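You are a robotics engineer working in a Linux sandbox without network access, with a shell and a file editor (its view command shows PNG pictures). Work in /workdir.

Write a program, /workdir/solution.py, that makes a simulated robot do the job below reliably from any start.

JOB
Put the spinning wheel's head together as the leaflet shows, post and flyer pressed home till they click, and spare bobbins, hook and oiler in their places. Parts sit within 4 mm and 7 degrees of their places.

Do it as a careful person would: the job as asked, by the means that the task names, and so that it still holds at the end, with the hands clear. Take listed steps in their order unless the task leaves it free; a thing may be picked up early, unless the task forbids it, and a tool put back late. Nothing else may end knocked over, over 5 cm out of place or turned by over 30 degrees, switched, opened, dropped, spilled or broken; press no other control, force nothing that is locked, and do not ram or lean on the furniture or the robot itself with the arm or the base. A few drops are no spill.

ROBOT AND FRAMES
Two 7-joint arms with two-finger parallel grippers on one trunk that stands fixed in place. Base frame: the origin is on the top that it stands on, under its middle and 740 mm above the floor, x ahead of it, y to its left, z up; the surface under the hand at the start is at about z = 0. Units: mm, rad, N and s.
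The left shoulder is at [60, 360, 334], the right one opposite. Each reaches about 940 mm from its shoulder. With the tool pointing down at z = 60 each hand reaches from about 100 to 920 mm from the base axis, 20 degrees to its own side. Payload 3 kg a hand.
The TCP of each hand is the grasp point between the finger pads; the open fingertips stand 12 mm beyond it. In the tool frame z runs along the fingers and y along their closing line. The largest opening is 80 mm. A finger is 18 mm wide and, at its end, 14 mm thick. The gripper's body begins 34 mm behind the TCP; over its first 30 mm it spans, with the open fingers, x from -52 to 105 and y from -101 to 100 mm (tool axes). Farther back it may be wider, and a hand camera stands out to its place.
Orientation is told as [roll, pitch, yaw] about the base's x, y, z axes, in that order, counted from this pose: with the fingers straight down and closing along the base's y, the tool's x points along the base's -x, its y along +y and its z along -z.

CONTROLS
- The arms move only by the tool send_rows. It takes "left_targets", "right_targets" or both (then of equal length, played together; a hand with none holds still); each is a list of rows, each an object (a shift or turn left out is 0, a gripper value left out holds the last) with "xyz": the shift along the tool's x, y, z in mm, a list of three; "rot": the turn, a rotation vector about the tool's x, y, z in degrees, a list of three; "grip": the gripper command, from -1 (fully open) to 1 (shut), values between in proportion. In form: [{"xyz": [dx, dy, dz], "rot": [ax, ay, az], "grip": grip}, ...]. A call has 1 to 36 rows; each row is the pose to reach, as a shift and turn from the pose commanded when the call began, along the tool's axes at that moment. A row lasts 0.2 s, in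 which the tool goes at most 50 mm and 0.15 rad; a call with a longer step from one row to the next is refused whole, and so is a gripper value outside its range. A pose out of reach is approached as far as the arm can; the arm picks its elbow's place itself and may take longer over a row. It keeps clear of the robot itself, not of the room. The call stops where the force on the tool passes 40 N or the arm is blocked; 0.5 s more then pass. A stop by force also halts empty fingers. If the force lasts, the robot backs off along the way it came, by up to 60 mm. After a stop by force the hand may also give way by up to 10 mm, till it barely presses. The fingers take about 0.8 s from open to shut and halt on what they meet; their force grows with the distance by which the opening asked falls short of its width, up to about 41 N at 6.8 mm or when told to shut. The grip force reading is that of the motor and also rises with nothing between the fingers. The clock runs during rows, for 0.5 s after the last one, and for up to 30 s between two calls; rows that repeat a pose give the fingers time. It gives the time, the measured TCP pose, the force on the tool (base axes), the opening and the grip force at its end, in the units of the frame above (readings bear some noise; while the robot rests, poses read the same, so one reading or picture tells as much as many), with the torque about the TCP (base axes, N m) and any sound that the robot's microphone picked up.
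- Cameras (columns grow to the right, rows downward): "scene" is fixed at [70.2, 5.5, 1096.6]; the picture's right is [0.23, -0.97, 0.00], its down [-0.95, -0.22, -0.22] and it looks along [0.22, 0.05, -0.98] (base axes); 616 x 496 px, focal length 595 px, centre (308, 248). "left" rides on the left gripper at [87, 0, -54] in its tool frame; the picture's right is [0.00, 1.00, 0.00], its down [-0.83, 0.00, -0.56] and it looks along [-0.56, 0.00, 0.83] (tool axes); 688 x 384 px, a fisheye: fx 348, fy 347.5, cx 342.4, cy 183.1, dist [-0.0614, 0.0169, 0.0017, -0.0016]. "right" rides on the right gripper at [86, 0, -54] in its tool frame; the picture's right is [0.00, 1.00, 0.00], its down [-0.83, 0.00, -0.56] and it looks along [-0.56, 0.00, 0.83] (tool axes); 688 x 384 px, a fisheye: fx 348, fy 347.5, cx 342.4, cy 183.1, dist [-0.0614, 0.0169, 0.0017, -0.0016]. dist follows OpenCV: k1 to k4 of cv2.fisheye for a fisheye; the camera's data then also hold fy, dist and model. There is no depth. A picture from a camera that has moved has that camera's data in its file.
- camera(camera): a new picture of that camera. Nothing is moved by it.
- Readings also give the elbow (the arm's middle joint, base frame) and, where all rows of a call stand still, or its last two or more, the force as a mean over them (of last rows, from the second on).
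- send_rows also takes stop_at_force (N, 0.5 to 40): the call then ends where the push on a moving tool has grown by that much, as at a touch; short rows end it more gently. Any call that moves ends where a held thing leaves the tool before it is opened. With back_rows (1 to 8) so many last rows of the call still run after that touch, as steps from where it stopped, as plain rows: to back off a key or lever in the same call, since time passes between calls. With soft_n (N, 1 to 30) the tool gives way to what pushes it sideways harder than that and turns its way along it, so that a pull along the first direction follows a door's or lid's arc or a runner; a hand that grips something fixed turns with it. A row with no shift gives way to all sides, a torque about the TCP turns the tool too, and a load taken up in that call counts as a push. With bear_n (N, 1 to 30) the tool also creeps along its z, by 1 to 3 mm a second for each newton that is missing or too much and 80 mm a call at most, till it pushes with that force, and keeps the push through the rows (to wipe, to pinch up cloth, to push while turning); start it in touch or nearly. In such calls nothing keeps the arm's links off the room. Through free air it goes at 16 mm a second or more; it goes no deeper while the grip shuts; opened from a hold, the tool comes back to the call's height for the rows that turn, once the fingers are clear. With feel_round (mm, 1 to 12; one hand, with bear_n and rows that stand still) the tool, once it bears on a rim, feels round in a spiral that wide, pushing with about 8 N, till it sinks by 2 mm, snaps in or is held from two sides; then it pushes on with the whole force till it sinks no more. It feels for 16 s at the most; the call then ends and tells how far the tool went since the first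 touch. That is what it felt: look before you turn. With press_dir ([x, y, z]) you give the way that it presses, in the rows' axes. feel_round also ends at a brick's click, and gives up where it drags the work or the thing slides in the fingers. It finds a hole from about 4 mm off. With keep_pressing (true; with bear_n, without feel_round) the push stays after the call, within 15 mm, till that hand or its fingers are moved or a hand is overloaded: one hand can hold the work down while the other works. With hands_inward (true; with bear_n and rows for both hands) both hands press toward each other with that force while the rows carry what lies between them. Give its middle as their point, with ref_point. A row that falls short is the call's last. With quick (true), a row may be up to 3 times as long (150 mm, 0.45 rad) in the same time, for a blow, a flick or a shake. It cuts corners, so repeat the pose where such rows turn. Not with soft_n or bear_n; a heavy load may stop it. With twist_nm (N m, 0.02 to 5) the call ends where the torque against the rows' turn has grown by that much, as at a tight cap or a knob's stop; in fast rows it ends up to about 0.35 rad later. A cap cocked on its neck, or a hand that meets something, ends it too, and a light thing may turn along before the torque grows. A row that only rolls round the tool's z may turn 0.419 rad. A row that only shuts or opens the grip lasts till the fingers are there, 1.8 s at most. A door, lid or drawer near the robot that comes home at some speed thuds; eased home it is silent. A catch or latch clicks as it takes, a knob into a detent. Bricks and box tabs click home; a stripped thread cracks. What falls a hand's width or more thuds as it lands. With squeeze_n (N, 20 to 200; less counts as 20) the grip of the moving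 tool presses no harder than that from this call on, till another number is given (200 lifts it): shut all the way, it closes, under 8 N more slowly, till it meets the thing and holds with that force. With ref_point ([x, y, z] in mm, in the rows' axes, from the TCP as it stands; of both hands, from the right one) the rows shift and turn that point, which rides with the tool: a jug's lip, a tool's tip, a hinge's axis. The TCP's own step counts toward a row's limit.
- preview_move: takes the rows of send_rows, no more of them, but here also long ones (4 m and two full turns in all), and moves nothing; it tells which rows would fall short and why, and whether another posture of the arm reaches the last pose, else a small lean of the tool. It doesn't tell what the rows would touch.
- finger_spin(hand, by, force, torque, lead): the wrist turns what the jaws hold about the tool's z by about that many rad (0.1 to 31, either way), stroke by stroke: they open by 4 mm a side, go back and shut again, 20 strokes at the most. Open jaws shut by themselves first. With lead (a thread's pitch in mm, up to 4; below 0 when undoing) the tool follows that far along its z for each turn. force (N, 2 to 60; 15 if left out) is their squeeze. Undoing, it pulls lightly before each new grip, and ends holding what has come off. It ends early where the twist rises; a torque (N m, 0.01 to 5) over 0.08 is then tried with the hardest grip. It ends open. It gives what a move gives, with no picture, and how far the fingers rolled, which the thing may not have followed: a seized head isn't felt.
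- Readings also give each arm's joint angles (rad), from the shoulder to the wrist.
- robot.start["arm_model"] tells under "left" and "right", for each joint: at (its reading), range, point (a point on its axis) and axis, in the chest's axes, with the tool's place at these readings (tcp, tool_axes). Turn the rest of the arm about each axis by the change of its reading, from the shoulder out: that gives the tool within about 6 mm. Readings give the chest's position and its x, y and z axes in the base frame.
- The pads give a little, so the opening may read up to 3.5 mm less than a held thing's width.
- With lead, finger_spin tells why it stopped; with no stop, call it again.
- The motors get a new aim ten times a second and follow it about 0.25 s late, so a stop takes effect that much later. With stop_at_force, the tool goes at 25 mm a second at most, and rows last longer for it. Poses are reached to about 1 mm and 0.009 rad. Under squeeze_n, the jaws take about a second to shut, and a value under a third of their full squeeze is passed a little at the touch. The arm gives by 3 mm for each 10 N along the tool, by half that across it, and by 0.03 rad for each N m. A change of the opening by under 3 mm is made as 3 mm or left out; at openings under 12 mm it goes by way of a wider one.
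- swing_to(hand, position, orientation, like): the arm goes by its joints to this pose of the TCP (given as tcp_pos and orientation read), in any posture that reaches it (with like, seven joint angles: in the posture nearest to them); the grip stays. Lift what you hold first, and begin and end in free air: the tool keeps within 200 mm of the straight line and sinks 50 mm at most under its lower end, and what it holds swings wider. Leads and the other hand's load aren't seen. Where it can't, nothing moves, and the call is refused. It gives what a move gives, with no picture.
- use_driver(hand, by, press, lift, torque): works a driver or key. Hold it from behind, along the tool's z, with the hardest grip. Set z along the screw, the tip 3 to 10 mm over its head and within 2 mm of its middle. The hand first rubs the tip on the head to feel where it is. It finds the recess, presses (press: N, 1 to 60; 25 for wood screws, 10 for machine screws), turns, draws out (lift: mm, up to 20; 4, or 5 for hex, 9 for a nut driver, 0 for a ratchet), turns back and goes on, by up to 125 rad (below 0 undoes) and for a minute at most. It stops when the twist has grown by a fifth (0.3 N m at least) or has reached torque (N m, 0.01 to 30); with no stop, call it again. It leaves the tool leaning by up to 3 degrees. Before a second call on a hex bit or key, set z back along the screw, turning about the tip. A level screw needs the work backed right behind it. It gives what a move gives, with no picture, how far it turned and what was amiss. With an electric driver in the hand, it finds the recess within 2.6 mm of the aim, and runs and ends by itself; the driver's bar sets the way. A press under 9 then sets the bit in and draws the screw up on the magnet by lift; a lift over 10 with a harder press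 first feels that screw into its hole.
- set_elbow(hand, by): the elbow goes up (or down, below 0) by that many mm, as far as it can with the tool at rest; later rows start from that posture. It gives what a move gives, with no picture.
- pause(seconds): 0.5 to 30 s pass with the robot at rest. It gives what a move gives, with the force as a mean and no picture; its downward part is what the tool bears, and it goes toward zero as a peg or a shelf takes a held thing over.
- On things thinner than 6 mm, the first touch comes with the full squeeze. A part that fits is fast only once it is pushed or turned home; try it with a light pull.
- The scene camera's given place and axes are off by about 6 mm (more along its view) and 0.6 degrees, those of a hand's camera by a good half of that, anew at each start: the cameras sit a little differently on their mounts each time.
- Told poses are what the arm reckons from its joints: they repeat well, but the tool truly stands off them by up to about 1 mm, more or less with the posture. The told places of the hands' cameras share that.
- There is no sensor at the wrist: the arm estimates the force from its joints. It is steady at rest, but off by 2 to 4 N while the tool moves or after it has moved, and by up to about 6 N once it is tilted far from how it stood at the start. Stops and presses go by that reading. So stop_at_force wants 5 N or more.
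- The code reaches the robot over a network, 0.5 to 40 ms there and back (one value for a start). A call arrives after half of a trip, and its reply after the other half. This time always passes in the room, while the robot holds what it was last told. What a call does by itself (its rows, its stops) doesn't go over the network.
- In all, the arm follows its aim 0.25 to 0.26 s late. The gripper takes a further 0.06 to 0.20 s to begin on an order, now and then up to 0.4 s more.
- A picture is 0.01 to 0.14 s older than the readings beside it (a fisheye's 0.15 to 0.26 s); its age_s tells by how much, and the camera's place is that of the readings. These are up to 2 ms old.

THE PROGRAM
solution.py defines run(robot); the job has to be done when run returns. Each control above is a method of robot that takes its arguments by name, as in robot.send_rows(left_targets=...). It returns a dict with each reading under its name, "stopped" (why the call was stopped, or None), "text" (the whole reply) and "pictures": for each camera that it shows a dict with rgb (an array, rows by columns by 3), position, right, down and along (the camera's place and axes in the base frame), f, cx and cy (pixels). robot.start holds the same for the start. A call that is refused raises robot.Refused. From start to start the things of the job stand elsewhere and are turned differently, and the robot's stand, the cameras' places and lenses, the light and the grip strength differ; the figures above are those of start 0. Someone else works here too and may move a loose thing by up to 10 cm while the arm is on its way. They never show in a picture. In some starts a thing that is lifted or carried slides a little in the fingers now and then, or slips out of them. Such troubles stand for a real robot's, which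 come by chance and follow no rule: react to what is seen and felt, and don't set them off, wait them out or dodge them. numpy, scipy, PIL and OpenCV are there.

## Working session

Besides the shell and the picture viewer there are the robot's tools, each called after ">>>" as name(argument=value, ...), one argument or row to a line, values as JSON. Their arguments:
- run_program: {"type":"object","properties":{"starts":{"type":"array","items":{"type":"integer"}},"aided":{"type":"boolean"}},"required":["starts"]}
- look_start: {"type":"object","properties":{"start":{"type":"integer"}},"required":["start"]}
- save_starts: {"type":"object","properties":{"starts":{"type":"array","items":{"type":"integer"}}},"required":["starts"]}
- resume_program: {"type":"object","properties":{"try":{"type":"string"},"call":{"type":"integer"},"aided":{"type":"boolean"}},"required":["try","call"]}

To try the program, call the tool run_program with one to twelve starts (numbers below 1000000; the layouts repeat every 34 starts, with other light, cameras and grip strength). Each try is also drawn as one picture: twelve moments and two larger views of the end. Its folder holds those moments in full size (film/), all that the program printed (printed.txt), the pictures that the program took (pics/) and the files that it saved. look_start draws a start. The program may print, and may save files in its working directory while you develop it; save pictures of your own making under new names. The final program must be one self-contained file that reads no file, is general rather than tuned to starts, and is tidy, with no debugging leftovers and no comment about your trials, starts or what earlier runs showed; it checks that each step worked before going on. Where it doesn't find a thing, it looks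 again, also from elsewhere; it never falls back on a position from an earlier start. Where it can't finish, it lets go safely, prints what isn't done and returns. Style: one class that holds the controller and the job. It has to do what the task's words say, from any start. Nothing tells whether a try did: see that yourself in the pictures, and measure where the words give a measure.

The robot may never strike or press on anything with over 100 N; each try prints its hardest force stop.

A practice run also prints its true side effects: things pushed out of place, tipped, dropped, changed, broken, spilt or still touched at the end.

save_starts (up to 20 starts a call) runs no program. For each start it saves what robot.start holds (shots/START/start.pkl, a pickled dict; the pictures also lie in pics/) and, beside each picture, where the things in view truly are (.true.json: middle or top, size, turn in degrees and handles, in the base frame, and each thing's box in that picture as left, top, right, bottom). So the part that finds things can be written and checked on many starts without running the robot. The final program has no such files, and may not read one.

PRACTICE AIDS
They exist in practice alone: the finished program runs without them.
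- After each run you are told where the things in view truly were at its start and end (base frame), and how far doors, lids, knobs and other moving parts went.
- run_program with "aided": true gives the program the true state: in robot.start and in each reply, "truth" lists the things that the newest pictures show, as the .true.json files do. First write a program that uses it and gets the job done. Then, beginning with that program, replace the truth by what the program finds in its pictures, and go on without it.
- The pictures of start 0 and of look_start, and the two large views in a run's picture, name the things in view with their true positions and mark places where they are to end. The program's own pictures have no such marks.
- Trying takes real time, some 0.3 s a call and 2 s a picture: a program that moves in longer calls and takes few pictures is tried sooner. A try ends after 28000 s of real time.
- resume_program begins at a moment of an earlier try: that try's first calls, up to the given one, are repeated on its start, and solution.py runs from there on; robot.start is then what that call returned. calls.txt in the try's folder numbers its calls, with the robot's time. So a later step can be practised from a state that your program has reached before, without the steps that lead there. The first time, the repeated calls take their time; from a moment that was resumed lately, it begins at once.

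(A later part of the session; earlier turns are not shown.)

View /workdir/runs/028_start157/film.png

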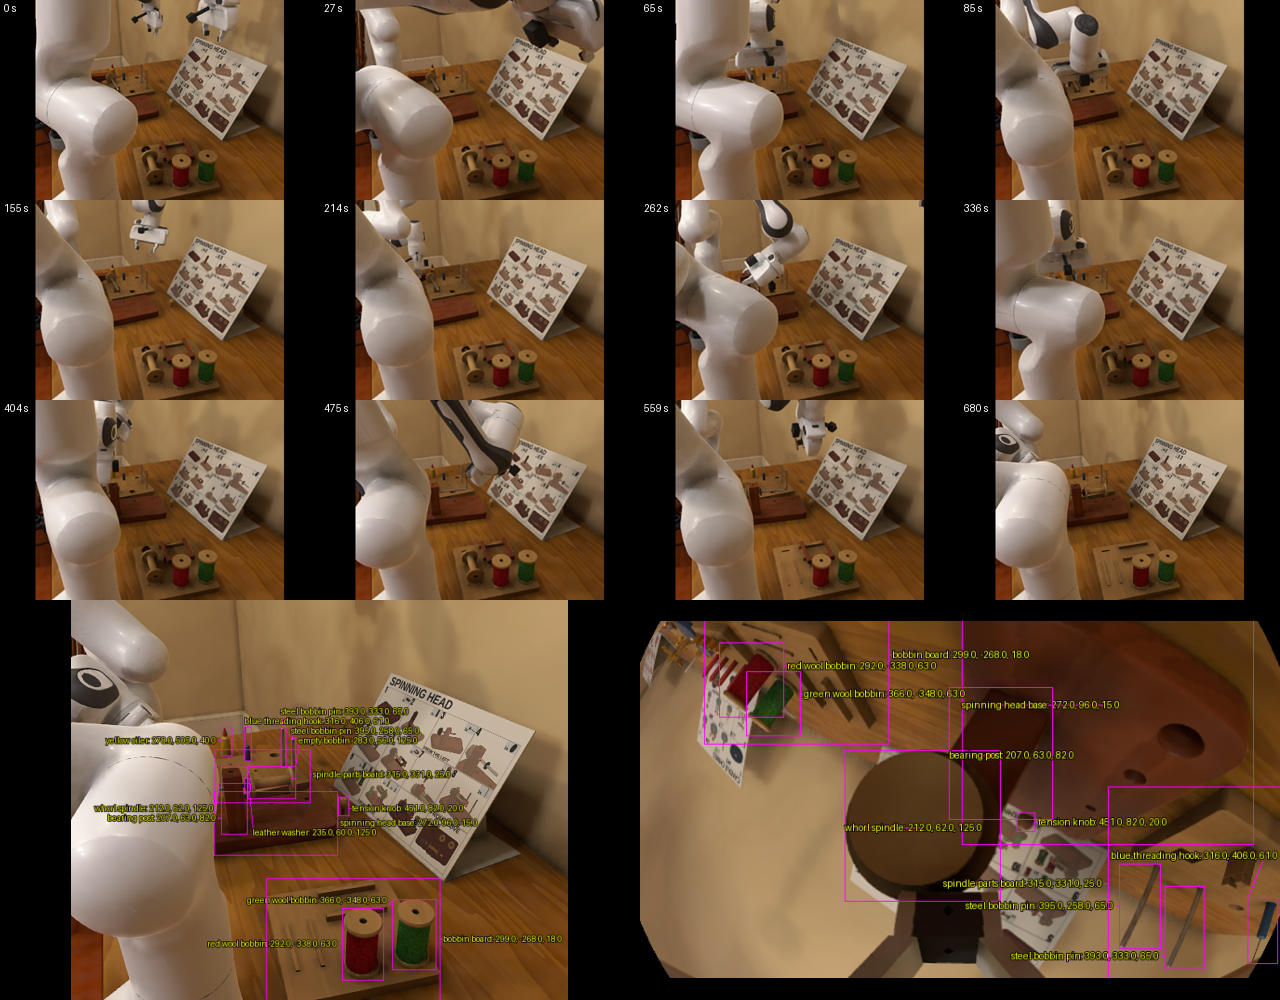

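```bash
cd /workdir; ls; ls my my/src; wc -l my/src/* my/final.py; cat my/build.sh; cat solution.py; free -m
```

```text
my
pics
runs
shots
solution.py
start0
my:
__pycache__
build.sh
c1.py
c2.py
c3.py
c4.py
c5.py
c6.py
c7.py
c8.py
c9.py
cal0.npy
cal0.py
cal10.pkl
d1.py
d2.py
dev.py
devjob.py
devsol.py
diag.py
dims.py
dry.py
dry1.txt
ed.py
exp1.py
exp_gap.py
exp_gap2.py
f1.py
f2.py
f3.py
f4.py
f5.py
fake.py
final.py
ft.py
g1.py
g10.py
g2.py
g3.py
g4.py
g5.py
g6.py
g7.py
g8.py
g8_28.pkl
g9.py
h1.py
h2.py
h3.py
h4.py
hv.py
kin.py
leaf.png
lib.py
log.py
lv.sh
m0.png
m1.png
m2.png
m3.png
m4.png
m5.png
m6.py
meas.py
mont.py
o1.txt
o2.txt
o_emptybobbin.png
o_flyer.png
o_greenbobbin.png
o_hook.png
o_innerpin.png
o_knob.png
o_oiler.png
o_post.png
o_redbobbin.png
o_spindle.png
o_washer.png
rails.py
rect.py
show.py
sol.py
src
src_022
st.py
stats.py
sv.py
t.py
t1.py
t10.py
t11.py
t12.py
t13.py
t14.py
t15.py
t16.py
t17.py
t18.py
t2.py
t3.py
t4.py
t5.py
t6.py
t7.py
t8.py
t9.py
tab.py
tab2.py
top.py
v.png
vt.py
w0.pkl

my/src:
1_geom.py
2_models.py
3_vision.py
4_arm.py
5_job.py
6_see.py
6_tfind.py
7_handle.py
8_do.py
   197 my/src/1_geom.py
   221 my/src/2_models.py
   237 my/src/3_vision.py
   188 my/src/4_arm.py
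   310 my/src/5_job.py
   131 my/src/6_see.py
   243 my/src/6_tfind.py
   150 my/src/7_handle.py
   446 my/src/8_do.py
  2136 my/final.py
  4259 total
#!/bin/bash
cd /workdir/my; python3 - <<'Q'
import glob
s='\n\n'.join(open(f).read().rstrip('\n')+'\n' for f in sorted(glob.glob('src/*.py')))
open('sol.py','w').write(s)
open('final.py','w').write(''.join(l for l in s.splitlines(True) if '#DBG' not in l))
Q
import sys; sys.path.insert(0,'/workdir/my')
from log import *
def run(robot):
    Log(robot).work()
               total        used        free      shared  buff/cache   available
Mem:            3984         343        3434          13         432        3641
Swap:              0           0           0
```

```bash
cd /workdir/my; cat src/1_geom.py src/2_models.py
```

```text
"""Assemble the spinning wheel's head as its leaflet shows.

Every thing is known by a small solid model. The models are matched to the
pictures to find the things, and they serve to keep the arms clear of them.
Lengths are in mm; a pose is a 4 x 4 matrix; a part's own z runs along its axis.
"""
from collections import namedtuple
from contextlib import suppress
from copy import copy
from functools import partial
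from heapq import merge
from itertools import islice, product
from types import SimpleNamespace

import cv2
import numpy as np
from scipy import ndimage
from scipy.spatial.transform import Rotation
from scipy.stats import theilslopes

X, Y, Z = np.eye(3)


# ---------------------------------------------------------------- poses

def shift(x=0.0, y=0.0, z=0.0):
    T = np.eye(4)
    T[:3, 3] = x, y, z
    return T


def turn(axis, degrees):
    T = np.eye(4)
    T[:3, :3] = Rotation.from_rotvec(np.radians(degrees) * np.asarray(axis, float)).as_matrix()
    return T


def twist(v):
    """The pose of a shift (three values) and a rotation vector (three more)."""
    T = shift(*v[:3])
    T[:3, :3] = Rotation.from_rotvec(v[3:6]).as_matrix()
    return T


def untwist(T):
    return np.r_[T[:3, 3], Rotation.from_matrix(T[:3, :3]).as_rotvec()]


def inverse(T):
    out = np.zeros_like(T)
    out[..., :3, :3] = np.swapaxes(T[..., :3, :3], -1, -2)
    out[..., :3, 3] = -np.einsum('...ji,...j->...i', T[..., :3, :3], T[..., :3, 3])
    out[..., 3, 3] = 1
    return out


def carry(T, points):
    """Points (n, 3) taken through one pose or through a stack of poses."""
    return np.asarray(points, float) @ np.swapaxes(T[..., :3, :3], -1, -2) + T[..., None, :3, 3]


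def spot(T, point=(0, 0, 0)):
    return T[..., :3, :3] @ np.asarray(point, float) + T[..., :3, 3]


def unit(v):
    return v / np.maximum(np.linalg.norm(v, axis=-1, keepdims=True), 1e-9)


def frame(origin, z, x_hint):
    z = unit(np.asarray(z, float))
    y = unit(np.cross(z, x_hint))
    T = shift(*origin)
    T[:3, :3] = np.c_[np.cross(y, z), y, z]
    return T


def levelled(T):
    """The nearest pose that stands flat on the table."""
    return frame(spot(T) * (1, 1, 0), Z, T[:3, 0])


def between(A, B, share):
    return A @ twist(share * untwist(inverse(A) @ B))


def angle(a, b):
    return np.degrees(np.arccos(np.clip(np.sum(unit(a) * unit(b), -1), -1, 1)))


# ---------------------------------------------------------------- solids

Solid = namedtuple('Solid', 'pose half round top fillet corner stuff')
Rim = namedtuple('Rim', 'pose half round')
Solids = namedtuple('Solids', 'axes centre half round')


def box(x, y, z, stuff, fillet=0.0, corner=0.0, at=np.eye(4)):
    span = np.array([x, y, z], float)
    return Solid(at @ shift(*span.mean(1)), np.ptp(span, axis=1) / 2, False, 0.0, fillet, corner, stuff)


def rod(z0, z1, radius, stuff, top=None, fillet=0.0, at=np.eye(4)):
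    """A cylinder along z, or a cone if the radius at its top is given."""
    half = np.array([radius, radius, (z1 - z0) / 2], float)
    return Solid(at @ shift(z=(z0 + z1) / 2), half, True, radius if top is None else top, fillet, 0.0, stuff)


def hole(at, width, length=None):
    """The rim of a round or oblong hole that opens toward the z of its pose."""
    return Rim(at, np.array([length or width, width]) / 2, length is None)


def pack(placed):
    """Pairs of a pose and a list of solids, as arrays."""
    poses = np.array([T @ s.pose for T, solids in placed for s in solids]).reshape(-1, 4, 4)
    flat = [s for _, solids in placed for s in solids]
    half = np.array([[(s.half[0] + s.top) / 2] * 2 + [s.half[2]] if s.round else s.half for s in flat])
    return Solids(poses[:, :3, :3], poses[:, :3, 3], half.reshape(-1, 3), np.array([s.round for s in flat], bool))


def pick_out(solids, keep):
    return Solids(*(a[keep] for a in solids))


def local(solids, points):
    """Points (n, 3) in the axes of each solid: three arrays (n, m)."""
    origin = np.einsum('mji,mj->im', solids.axes, solids.centre)
    return [(points @ solids.axes[:, :, i].T - origin[i]).astype(np.float32) for i in range(3)]


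def distances(solids, points):
    """Signed distance from each point to each solid."""
    x, y, z = local(solids, points)
    hx, hy, hz = solids.half.T.astype(np.float32)
    a = np.where(solids.round, np.hypot(x, y), np.abs(x)) - hx
    b = np.where(solids.round, np.float32(-1e4), np.abs(y) - hy)
    c = np.abs(z) - hz
    outside = np.sqrt(np.maximum(a, 0) ** 2 + np.maximum(b, 0) ** 2 + np.maximum(c, 0) ** 2)
    return outside + np.minimum(np.maximum(np.maximum(a, b), c), 0)


def clearance(solids, centres, radii, enough=40.0):
    """Least gap between each set of balls (k, n, 3) and the solids, at most `enough`."""
    gaps = np.full(len(centres), float(enough))
    for i in range(0, len(centres), 16):
        points = centres[i:i + 16].reshape(-1, 3)
        reach = np.tile(radii, len(points) // len(radii))
        middle = (points.min(0) + points.max(0)) / 2
        span = (np.linalg.norm(points - middle, axis=1) + reach).max()
        near = pick_out(solids, distances(solids, middle[None])[0] < span + enough)
        if len(near.centre):
            gap = (distances(near, points).min(1) - reach).reshape(-1, len(radii)).min(1)
            gaps[i:i + 16] = np.minimum(gap, enough)
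    return gaps


def hidden(solids, eye, points, slack=0.7):
    """Whether a solid lies on the line from each point to the eye."""
    if not len(points) or not len(solids.centre):
        return np.zeros(len(points), bool)
    start = local(solids, points + slack * unit(eye - points))
    step = [e - s for e, s in zip(local(solids, eye[None]), start)]
    half = np.maximum(solids.half.T - 0.15, 0.05).astype(np.float32)
    with np.errstate(divide='ignore', invalid='ignore'):
        ends = [((-h - s) / d, (h - s) / d) for h, s, d in zip(half, start, step)]
        enter, leave = [np.minimum(*e) for e in ends], [np.maximum(*e) for e in ends]
        a = step[0] ** 2 + step[1] ** 2
        b = start[0] * step[0] + start[1] * step[1]
        root = np.sqrt(b * b - a * (start[0] ** 2 + start[1] ** 2 - half[0] ** 2))
        first = np.where(solids.round, (-b - root) / a, np.maximum(enter[0], enter[1]))
        last = np.where(solids.round, (-b + root) / a, np.minimum(leave[0], leave[1]))
        return (np.maximum(np.maximum(first, enter[2]), 0) < np.minimum(np.minimum(last, leave[2]), 1)).any(1)


def fill(solids, size=6.0):
    """Balls (x, y, z, radius) that cover the outside of some solids."""
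    balls = []
    for s in solids:
        r = min(size, s.half[:2].min())
        inner = np.maximum(s.half - r, 0)
        axes = [np.linspace(-h, h, int(np.ceil(h / max(r, 3) * 1.2)) + 1) for h in inner]
        if s.round:
            ring = np.linspace(0, 2 * np.pi, max(int(inner[0] / r * 4), 1), endpoint=False)
            points = np.array([(inner[0] * np.cos(a), inner[0] * np.sin(a), z) for a in ring for z in axes[2]])
        else:
            points = np.stack(np.meshgrid(*axes), -1).reshape(-1, 3)
            points = points[(np.abs(points) >= inner - 1e-6).any(1)]
        balls.append(np.c_[carry(s.pose, points), np.full(len(points), r)])
    return np.vstack(balls)


def lowest(solids):
    """The height of the lowest point of some solids."""
    up = np.abs(solids.axes[:, 2])
    of_rods = up[:, 2] * solids.half[:, 2] + np.hypot(up[:, 0], up[:, 1]) * solids.half[:, 0]
    return (solids.centre[:, 2] - np.where(solids.round, of_rods, np.sum(up * solids.half, 1))).min()
# ---------------------------------------------------------------- the things

Model = namedtuple('Model', 'solids rims')
ALONG_X = turn(Y, 90)
FLIP = turn(X, 180)
BASE_TOP, BOARD_TOP = 30.0, 20.0
MORTISE, OILER_HOLE, HOOK_HOLE = (-60, -40), (-115, 45), (-60, 45)
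PIN_HOLES = (25, 45), (105, 45)
POST_TOP, BORE, TENON = 128.0, 96.0, 23.0
SHAFT, WHORL = 146.0, 24.0


def bobbin(stuff, radius):
    return Model([rod(-42.5, -35.3, 25.7, 'beech', fillet=2), rod(-35.3, 35.3, radius, stuff),
                  rod(35.3, 42.5, 25.7, 'beech', fillet=2)],
                 [hole(shift(z=42.5), 9.6), hole(FLIP @ shift(z=42.5), 9.6)])


def slab(length, width, height, stuff, fillet=0.0, corner=0.0, at=np.eye(4)):
    return box((-length / 2, length / 2), (-width / 2, width / 2), (0, height), stuff, fillet, corner, at)


PIN = Model([rod(-59, 58.5, 4, 'steel', fillet=0.5)], [])
MODELS = {
    'base': Model([slab(290, 160, BASE_TOP, 'mahogany', 4, 20)],
                  [hole(shift(*MORTISE, BASE_TOP), 24.3, 30.4), hole(shift(*OILER_HOLE, BASE_TOP), 25.8),
                   hole(shift(*HOOK_HOLE, BASE_TOP), 15.8)] + [hole(shift(*p, BASE_TOP), 9.4) for p in PIN_HOLES]),
    'spindle board': Model([slab(220, 215, BOARD_TOP, 'beech', 1.7, 8), box((45, 57), (-82.5, -52.5), (20, 49), 'beech')],
                           [hole(shift(-75, 77.5, BOARD_TOP), 26.2), hole(shift(0, 2.5, BOARD_TOP), 9.6),
                            hole(shift(75, 2.5, BOARD_TOP), 24.4, 30.6)]),
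    'bobbin board': Model([slab(220, 215, BOARD_TOP, 'beech', 1.7, 8)]
                          + [box((x, x + 6), (-22, 78), (20, 32), 'beech') for x in (-88, -30)], []),
    'post': Model([box((-18, 18), (-20, 20), (0, POST_TOP), 'mahogany', 4),
                   box((-15, 15), (-12, 12), (-TENON, 0), 'mahogany', 1)],
                  [hole(turn(Z, a) @ shift(18, 0, BORE) @ ALONG_X, d) for a in (0, 180) for d in (8.6, 17.3)]
                  + [hole(shift(z=POST_TOP), 9)]),
    'spindle': Model([rod(-24, -20.8, 21, 'beech'), rod(-20.8, -12.3, 15.2, 'beech'), rod(-12.3, -9.8, 26.8, 'beech'),
                      rod(-9.8, -3, 19, 'beech'), rod(-3, 0, 27, 'beech'), rod(0, SHAFT, 4, 'steel', fillet=1.5)], []),
    'washer': Model([rod(-2.5, 2.5, 14, 'black', fillet=0.5)], [hole(shift(z=2.5), 10), hole(FLIP @ shift(z=2.5), 10)]),
    'empty bobbin': bobbin('beech', 10.3),
    'red bobbin': bobbin('red', 21.4),
    'green bobbin': bobbin('green', 21.4),
    'flyer': Model([box((-8.5, 8.5), (-43.5, 43.5), (0, 20), 'mahogany', 2), rod(20, 40, 8, 'brass'),
                    box((-5, 5), (-43.5, -33), (-80, 0), 'mahogany', 2), box((-5, 5), (33, 43.5), (-80, 0), 'mahogany', 2)],
                   [hole(FLIP, 9.5)]),
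    'knob': Model([rod(-18, 0, 3.8, 'beech'), rod(0, 5, 6.7, 'beech', top=11), rod(5, 16.6, 11, 'beech'),
                   rod(16.6, 22, 11, 'beech', top=7)], []),
    'inner pin': PIN,
    'outer pin': PIN,
    'hook': Model([rod(0, 54, 7, 'blue', fillet=1), rod(54, 108, 0.8, 'steel')], []),
    'oiler': Model([rod(0, 50, 12, 'yellow', fillet=1), rod(50, 56, 12, 'yellow', top=6), rod(56, 63, 6, 'red'),
                    rod(63, 80, 6, 'red', top=1.6)], []),
}

TOPS = {'base': BASE_TOP, 'spindle board': BOARD_TOP, 'bobbin board': BOARD_TOP}

# The seats that the boards have for their parts.
SEATS = {
    'spindle board': {'spindle': shift(-60.3, -67.5, 47) @ ALONG_X, 'hook': shift(-75, 2.5, 6),
                      'inner pin': shift(0, 77.5, 65), 'outer pin': shift(75, 77.5, 65)},
    'bobbin board': {'washer': shift(-85, -66.7, 25) @ ALONG_X, 'empty bobbin': shift(12.5, -65.5, 45.7) @ ALONG_X,
                     'flyer': shift(-16.8, 27.3, 38) @ ALONG_X,
                     'red bobbin': shift(70, 2.6, 62.5), 'green bobbin': shift(70, 77.6, 62.5)},
}

# How a thing may rest on a flat top: the tilt of its axis, and its roll about that axis.
UPRIGHT_OR_LYING = (0, 0), (90, 0)
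RESTS = {'post': ((0, 0), (180, 0), (90, 0), (90, 90)), 'spindle': ((0, 0), (99, 0)), 'flyer': ((88, 0),),
         'knob': ((0, 0), (180, 0), (78, 0)), 'inner pin': ((90, 0),), 'outer pin': ((90, 0),),
         **dict.fromkeys(('washer', 'empty bobbin', 'red bobbin', 'green bobbin', 'hook', 'oiler'), UPRIGHT_OR_LYING),
         **dict.fromkeys(TOPS, ((0, 0),))}

# The tilts at which a part is set down, so that it neither rolls nor topples.
STEADY = {'post': (0, 90), 'knob': (0,), 'oiler': (0,), 'hook': (0, 90), 'spindle': (0,), 'washer': (0,),
          **dict.fromkeys(('empty bobbin', 'red bobbin', 'green bobbin'), (0,))}

# Spots on the base and on a board where a part can be set down.
CLEARINGS = {'base': [(x, y, BASE_TOP) for x in (-15, 40, 95) for y in (-45, 0)],
             'spindle board': [(x, y, BOARD_TOP) for x in (-37, 37) for y in (-15, 35)]}

# Where the parts belong on the base.
POST = shift(*MORTISE, BASE_TOP)
AXLE = POST @ shift(-18, 0, BORE) @ ALONG_X
PLACES = {'post': POST, 'spindle': AXLE, 'washer': AXLE @ shift(z=38.5), 'empty bobbin': AXLE @ shift(z=83.5),
          'flyer': AXLE @ shift(z=130), 'knob': POST @ shift(z=POST_TOP),
          'inner pin': shift(*PIN_HOLES[0], 65), 'outer pin': shift(*PIN_HOLES[1], 65),
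          'red bobbin': shift(*PIN_HOLES[0], 72.5), 'green bobbin': shift(*PIN_HOLES[1], 72.5),
          'oiler': shift(*OILER_HOLE, 6), 'hook': shift(*HOOK_HOLE, 6)}


def short_of(name, mm):
    """The shift that takes a part back along its way in."""
    return shift(z=-mm if name == 'spindle' else mm)


def mouth(name):
    """Where on the base a part's way in begins."""
    return spot(PLACES[name] @ short_of(name, PARTS[name].entry), PARTS[name].tip * Z)


def combined(placed):
    """One model of several, each at its pose."""
    return Model(*([piece._replace(pose=T @ piece.pose) for T, model in placed for piece in model[kind]] for kind in (0, 1)))


def easel(front, width):
    """A leaflet on its stand, from the pose of the middle of its front edge, with x pointing back."""
    sides = -width / 2, width / 2
    return [box((0, 30), sides, (0, 300), 'paper', at=front @ turn(Y, 26.8)), box((40, 200), sides, (0, 70), 'paper', at=front),
            box((100, 170), sides, (0, 190), 'paper', at=front)]


def middle_of(model):
    solids = pack([(np.eye(4), model.solids)])
    return np.average(solids.centre, 0, solids.half.prod(1))


def resting(model, tilt, roll):
    T = turn(Y, tilt) @ turn(Z, roll)
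    return shift(*-spot(T, middle_of(model))[:2], -lowest(pack([(T, model.solids)]))) @ T


def settled(model, T, tops):
    """The pose into which a part tips when it is let down on the table and on some flat solids."""
    balls, middle = fill(model.solids, 4), middle_of(model)
    tips = np.array([np.eye(4)] + [turn(axis, degrees) for axis in ANY_ROLL[::3, :3, 0] for degrees in (1.5, 5)])
    for _ in range(20):
        poses = shift(*spot(T, middle)) @ tips @ shift(*-spot(T, middle)) @ T
        centres = carry(poses, balls[:, :3])
        x, y, _ = local(tops, centres.reshape(-1, 3))
        above = (np.abs(x) < tops.half[:, 0]) & (np.abs(y) < tops.half[:, 1])
        ground = np.max(above * (tops.centre[:, 2] + tops.half[:, 2]), 1).reshape(len(poses), -1)
        lifts = np.max(ground + balls[:, 3] - centres[..., 2], 1)
        best = np.argmin(lifts - 0.2 * (np.arange(len(tips)) == 0))
        T = shift(z=lifts[best]) @ poses[best]
        if not best:
            break
    return T


# A hold is the tool's pose in a part's frame. With the fingers in the way, the part has to be let go
# `early` mm before it is home; a hold whose `early` is None serves only to move the part elsewhere.
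# In a narrow place the fingers come in a pose that is `askew`, and turn the part as they shut.
Hold = namedtuple('Hold', 'pose width cost early askew', defaults=[None])
# A part looks the same after any of its `turns`; its `tip`, a height on its axis, meets the way in `entry` mm before it is home.
Part = namedtuple('Part', 'holds turns squeeze tip entry')
ANY_ROLL = np.array([turn(Z, roll) for roll in range(0, 360, 15)])
HALF_TURNS = ANY_ROLL[::12]
REVERSIBLE = 'washer', 'empty bobbin', 'red bobbin', 'green bobbin', 'inner pin', 'outer pin'
THREADED = 'washer', 'empty bobbin', 'flyer'
ON_AXLE = 'spindle', *THREADED
GOES_ON = {'spindle': ['post'], 'knob': ['post'], 'red bobbin': ['inner pin'], 'green bobbin': ['outer pin'],
           **dict.fromkeys(THREADED, ['post', 'spindle'])}


def holds(height, width, pitches, cost=0.0, short=0.0, rolls=(0,), early=0.0):
    """Holds across a part: down its axis at pitch 0, else leaning over, with the camera on either side."""
    return [Hold(turn(Z, roll) @ shift(z=height) @ turn(Y, side * pitch + 180) @ shift(z=-short), width, cost, early)
            for pitch in pitches for side in ((1, -1) if pitch else (1,)) for roll in rolls]


def low_holds(height, width, pitches, cost, early=0.0):
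    """Holds across a round part that keep the fingertips just off what it lies on."""
    return [hold for pitch in pitches for hold in holds(
        height, width, [pitch], cost, 12 - (width / 2 - 1 - 7 * np.cos(np.radians(pitch))) / np.sin(np.radians(pitch)), early=early)]


def pinches(height, width, radius, cost=0.0, early=0.0):
    """Holds from the side that close along a part's axis."""
    return [Hold(frame((radius, 0, height), -X, side * Y), width, cost, early) for side in (1, -1)]


def skewed(straight, axis, degrees):
    """Holds for which the fingers come turned either way about an axis of the tool."""
    return [hold._replace(askew=hold.pose @ turn(axis, skew), cost=3, early=None) for hold in straight for skew in (degrees, -degrees)]


def opening(hold):
    return min(hold.width + (14 if hold.askew is None else 25), 80)


def post_holds(roll, width):
    def across(z, pitches):
        return holds(z, width, pitches, abs(z - 60) / 40, 9, [roll], None)

    return (holds(110, width, (0, 15, 30, 45, 60, 75), rolls=[roll]) + holds(85, width, (60, 75, 90), rolls=[roll])
            + holds(62, width, (60, 75, 90), 0.2, 6, [roll]) + [hold for z in (10, 37, 62, 90, 120) for hold in across(z, (55, 90, 125))]
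            + skewed(across(20, (90,)) + across(62, (65, 90)) + across(100, (65, 90)), X, 17)
            + skewed(across(8, (105, 120)) + across(120, (60, 75)), Z, 20))


POST_HANDLES = holds(60, 40, (60, 75, 90)) + holds(110, 40, (0, 30, 45, 60, 75)) + holds(110, 36, (0, 30, 45, 60, 75), rolls=[90])
SHAFT_HANDLES = holds(SHAFT - 2, 8, (45, 60, 75))
PIN_PART = Part(holds(48, 8, (0, 15, 30), 0.2) + holds(15, 8, (45, 60), 0.1) + holds(45, 8, (45, 60, 75, 90), 0.4)
                + low_holds(0, 8, (90,), 0.5, None) + low_holds(20, 8, (90, 75), 0.5) + low_holds(48, 8, (90, 75, 62), 1), ANY_ROLL, 200, -59, 24)
SPARE_BOBBIN = Part(holds(39, 52, (0, 15, 30, 45), short=3) + holds(20, 43, (45, 60, 75, 90), 0.6), ANY_ROLL, 200, -42.5, 94)
PARTS = {
    'post': Part(post_holds(0, 40) + post_holds(90, 36), HALF_TURNS, 200, -TENON, TENON),
    'spindle': Part(holds(-10, 54, (105, 120), short=-2) + holds(45, 8, (60, 75, 90, 105, 120), 0.5, early=64)
                    + holds(75, 8, (75, 90, 105), 0.9, early=94), ANY_ROLL, 200, SHAFT, SHAFT),
    'washer': Part(holds(5, 28, (90,), short=8, early=2.5) + holds(4, 28, (75,), short=10, early=5)
                   + pinches(0, 5, 18.5, 0.8, 35) + holds(10.5, 28, (0,), 1.5, early=90), ANY_ROLL, 20, -2.5, 110),
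    'empty bobbin': Part(holds(0, 20.6, (90,)) + holds(-8, 20.6, (75,), 0.3) + holds(8, 20.6, (105,), 0.3)
                         + holds(39, 52, (30, 45, 60, 75, 90), 0.8) + holds(39, 52, (0,), 1.0, 3, early=None)
                         + pinches(39, 7.2, 25, 1.0) + pinches(-39, 7.2, 25, 1.5, 35), ANY_ROLL, 200, -42.5, 105),
    'flyer': Part(holds(31.5, 16, (90, 75), short=3, rolls=(0, 15, -15)) + holds(33, 16, (100, 108), 0.1, 4, (0, 10, -10))
                  + holds(35, 16, (60, 45), 0.4) + holds(31.5, 16, (90,), 0.5, 5.5) + holds(32.5, 16, (78,), 0.6, 7)
                  + [hold._replace(pose=shift(y=38.2) @ hold.pose) for hold in holds(-25, 10.5, (90,), 1, 7, (0, 180), None)],
                  HALF_TURNS, 200, 0, 16),
    'knob': Part(holds(16, 22, (0, 15)) + holds(17, 22, (30, 45, 60)) + holds(13, 22, (75, 90, 105), 0.3, 4)
                 + pinches(2, 40, 5, 0, None), ANY_ROLL, 20, -18, 18),
    'inner pin': PIN_PART,
    'outer pin': PIN_PART,
    'red bobbin': SPARE_BOBBIN,
    'green bobbin': SPARE_BOBBIN,
    'oiler': Part(holds(50, 24, (0, 15), early=4) + holds(47, 24, (30,), early=4) + holds(43, 24, (45, 60, 75), 0.1, early=4)
                  + holds(50, 24, (15, 30), 0.8, early=14) + low_holds(43, 24, (45, 60, 75, 90), 0.8, 14),
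                  ANY_ROLL, 20, 0, 24),
    'hook': Part(holds(46, 14, (40, 50, 60, 70, 80), early=4) + low_holds(42, 14, (45, 60, 75, 90), 0.8, 14)
                 + holds(85, 1.6, (0, 15, 30), 3.0), ANY_ROLL, 200, 0, 24),
}
```

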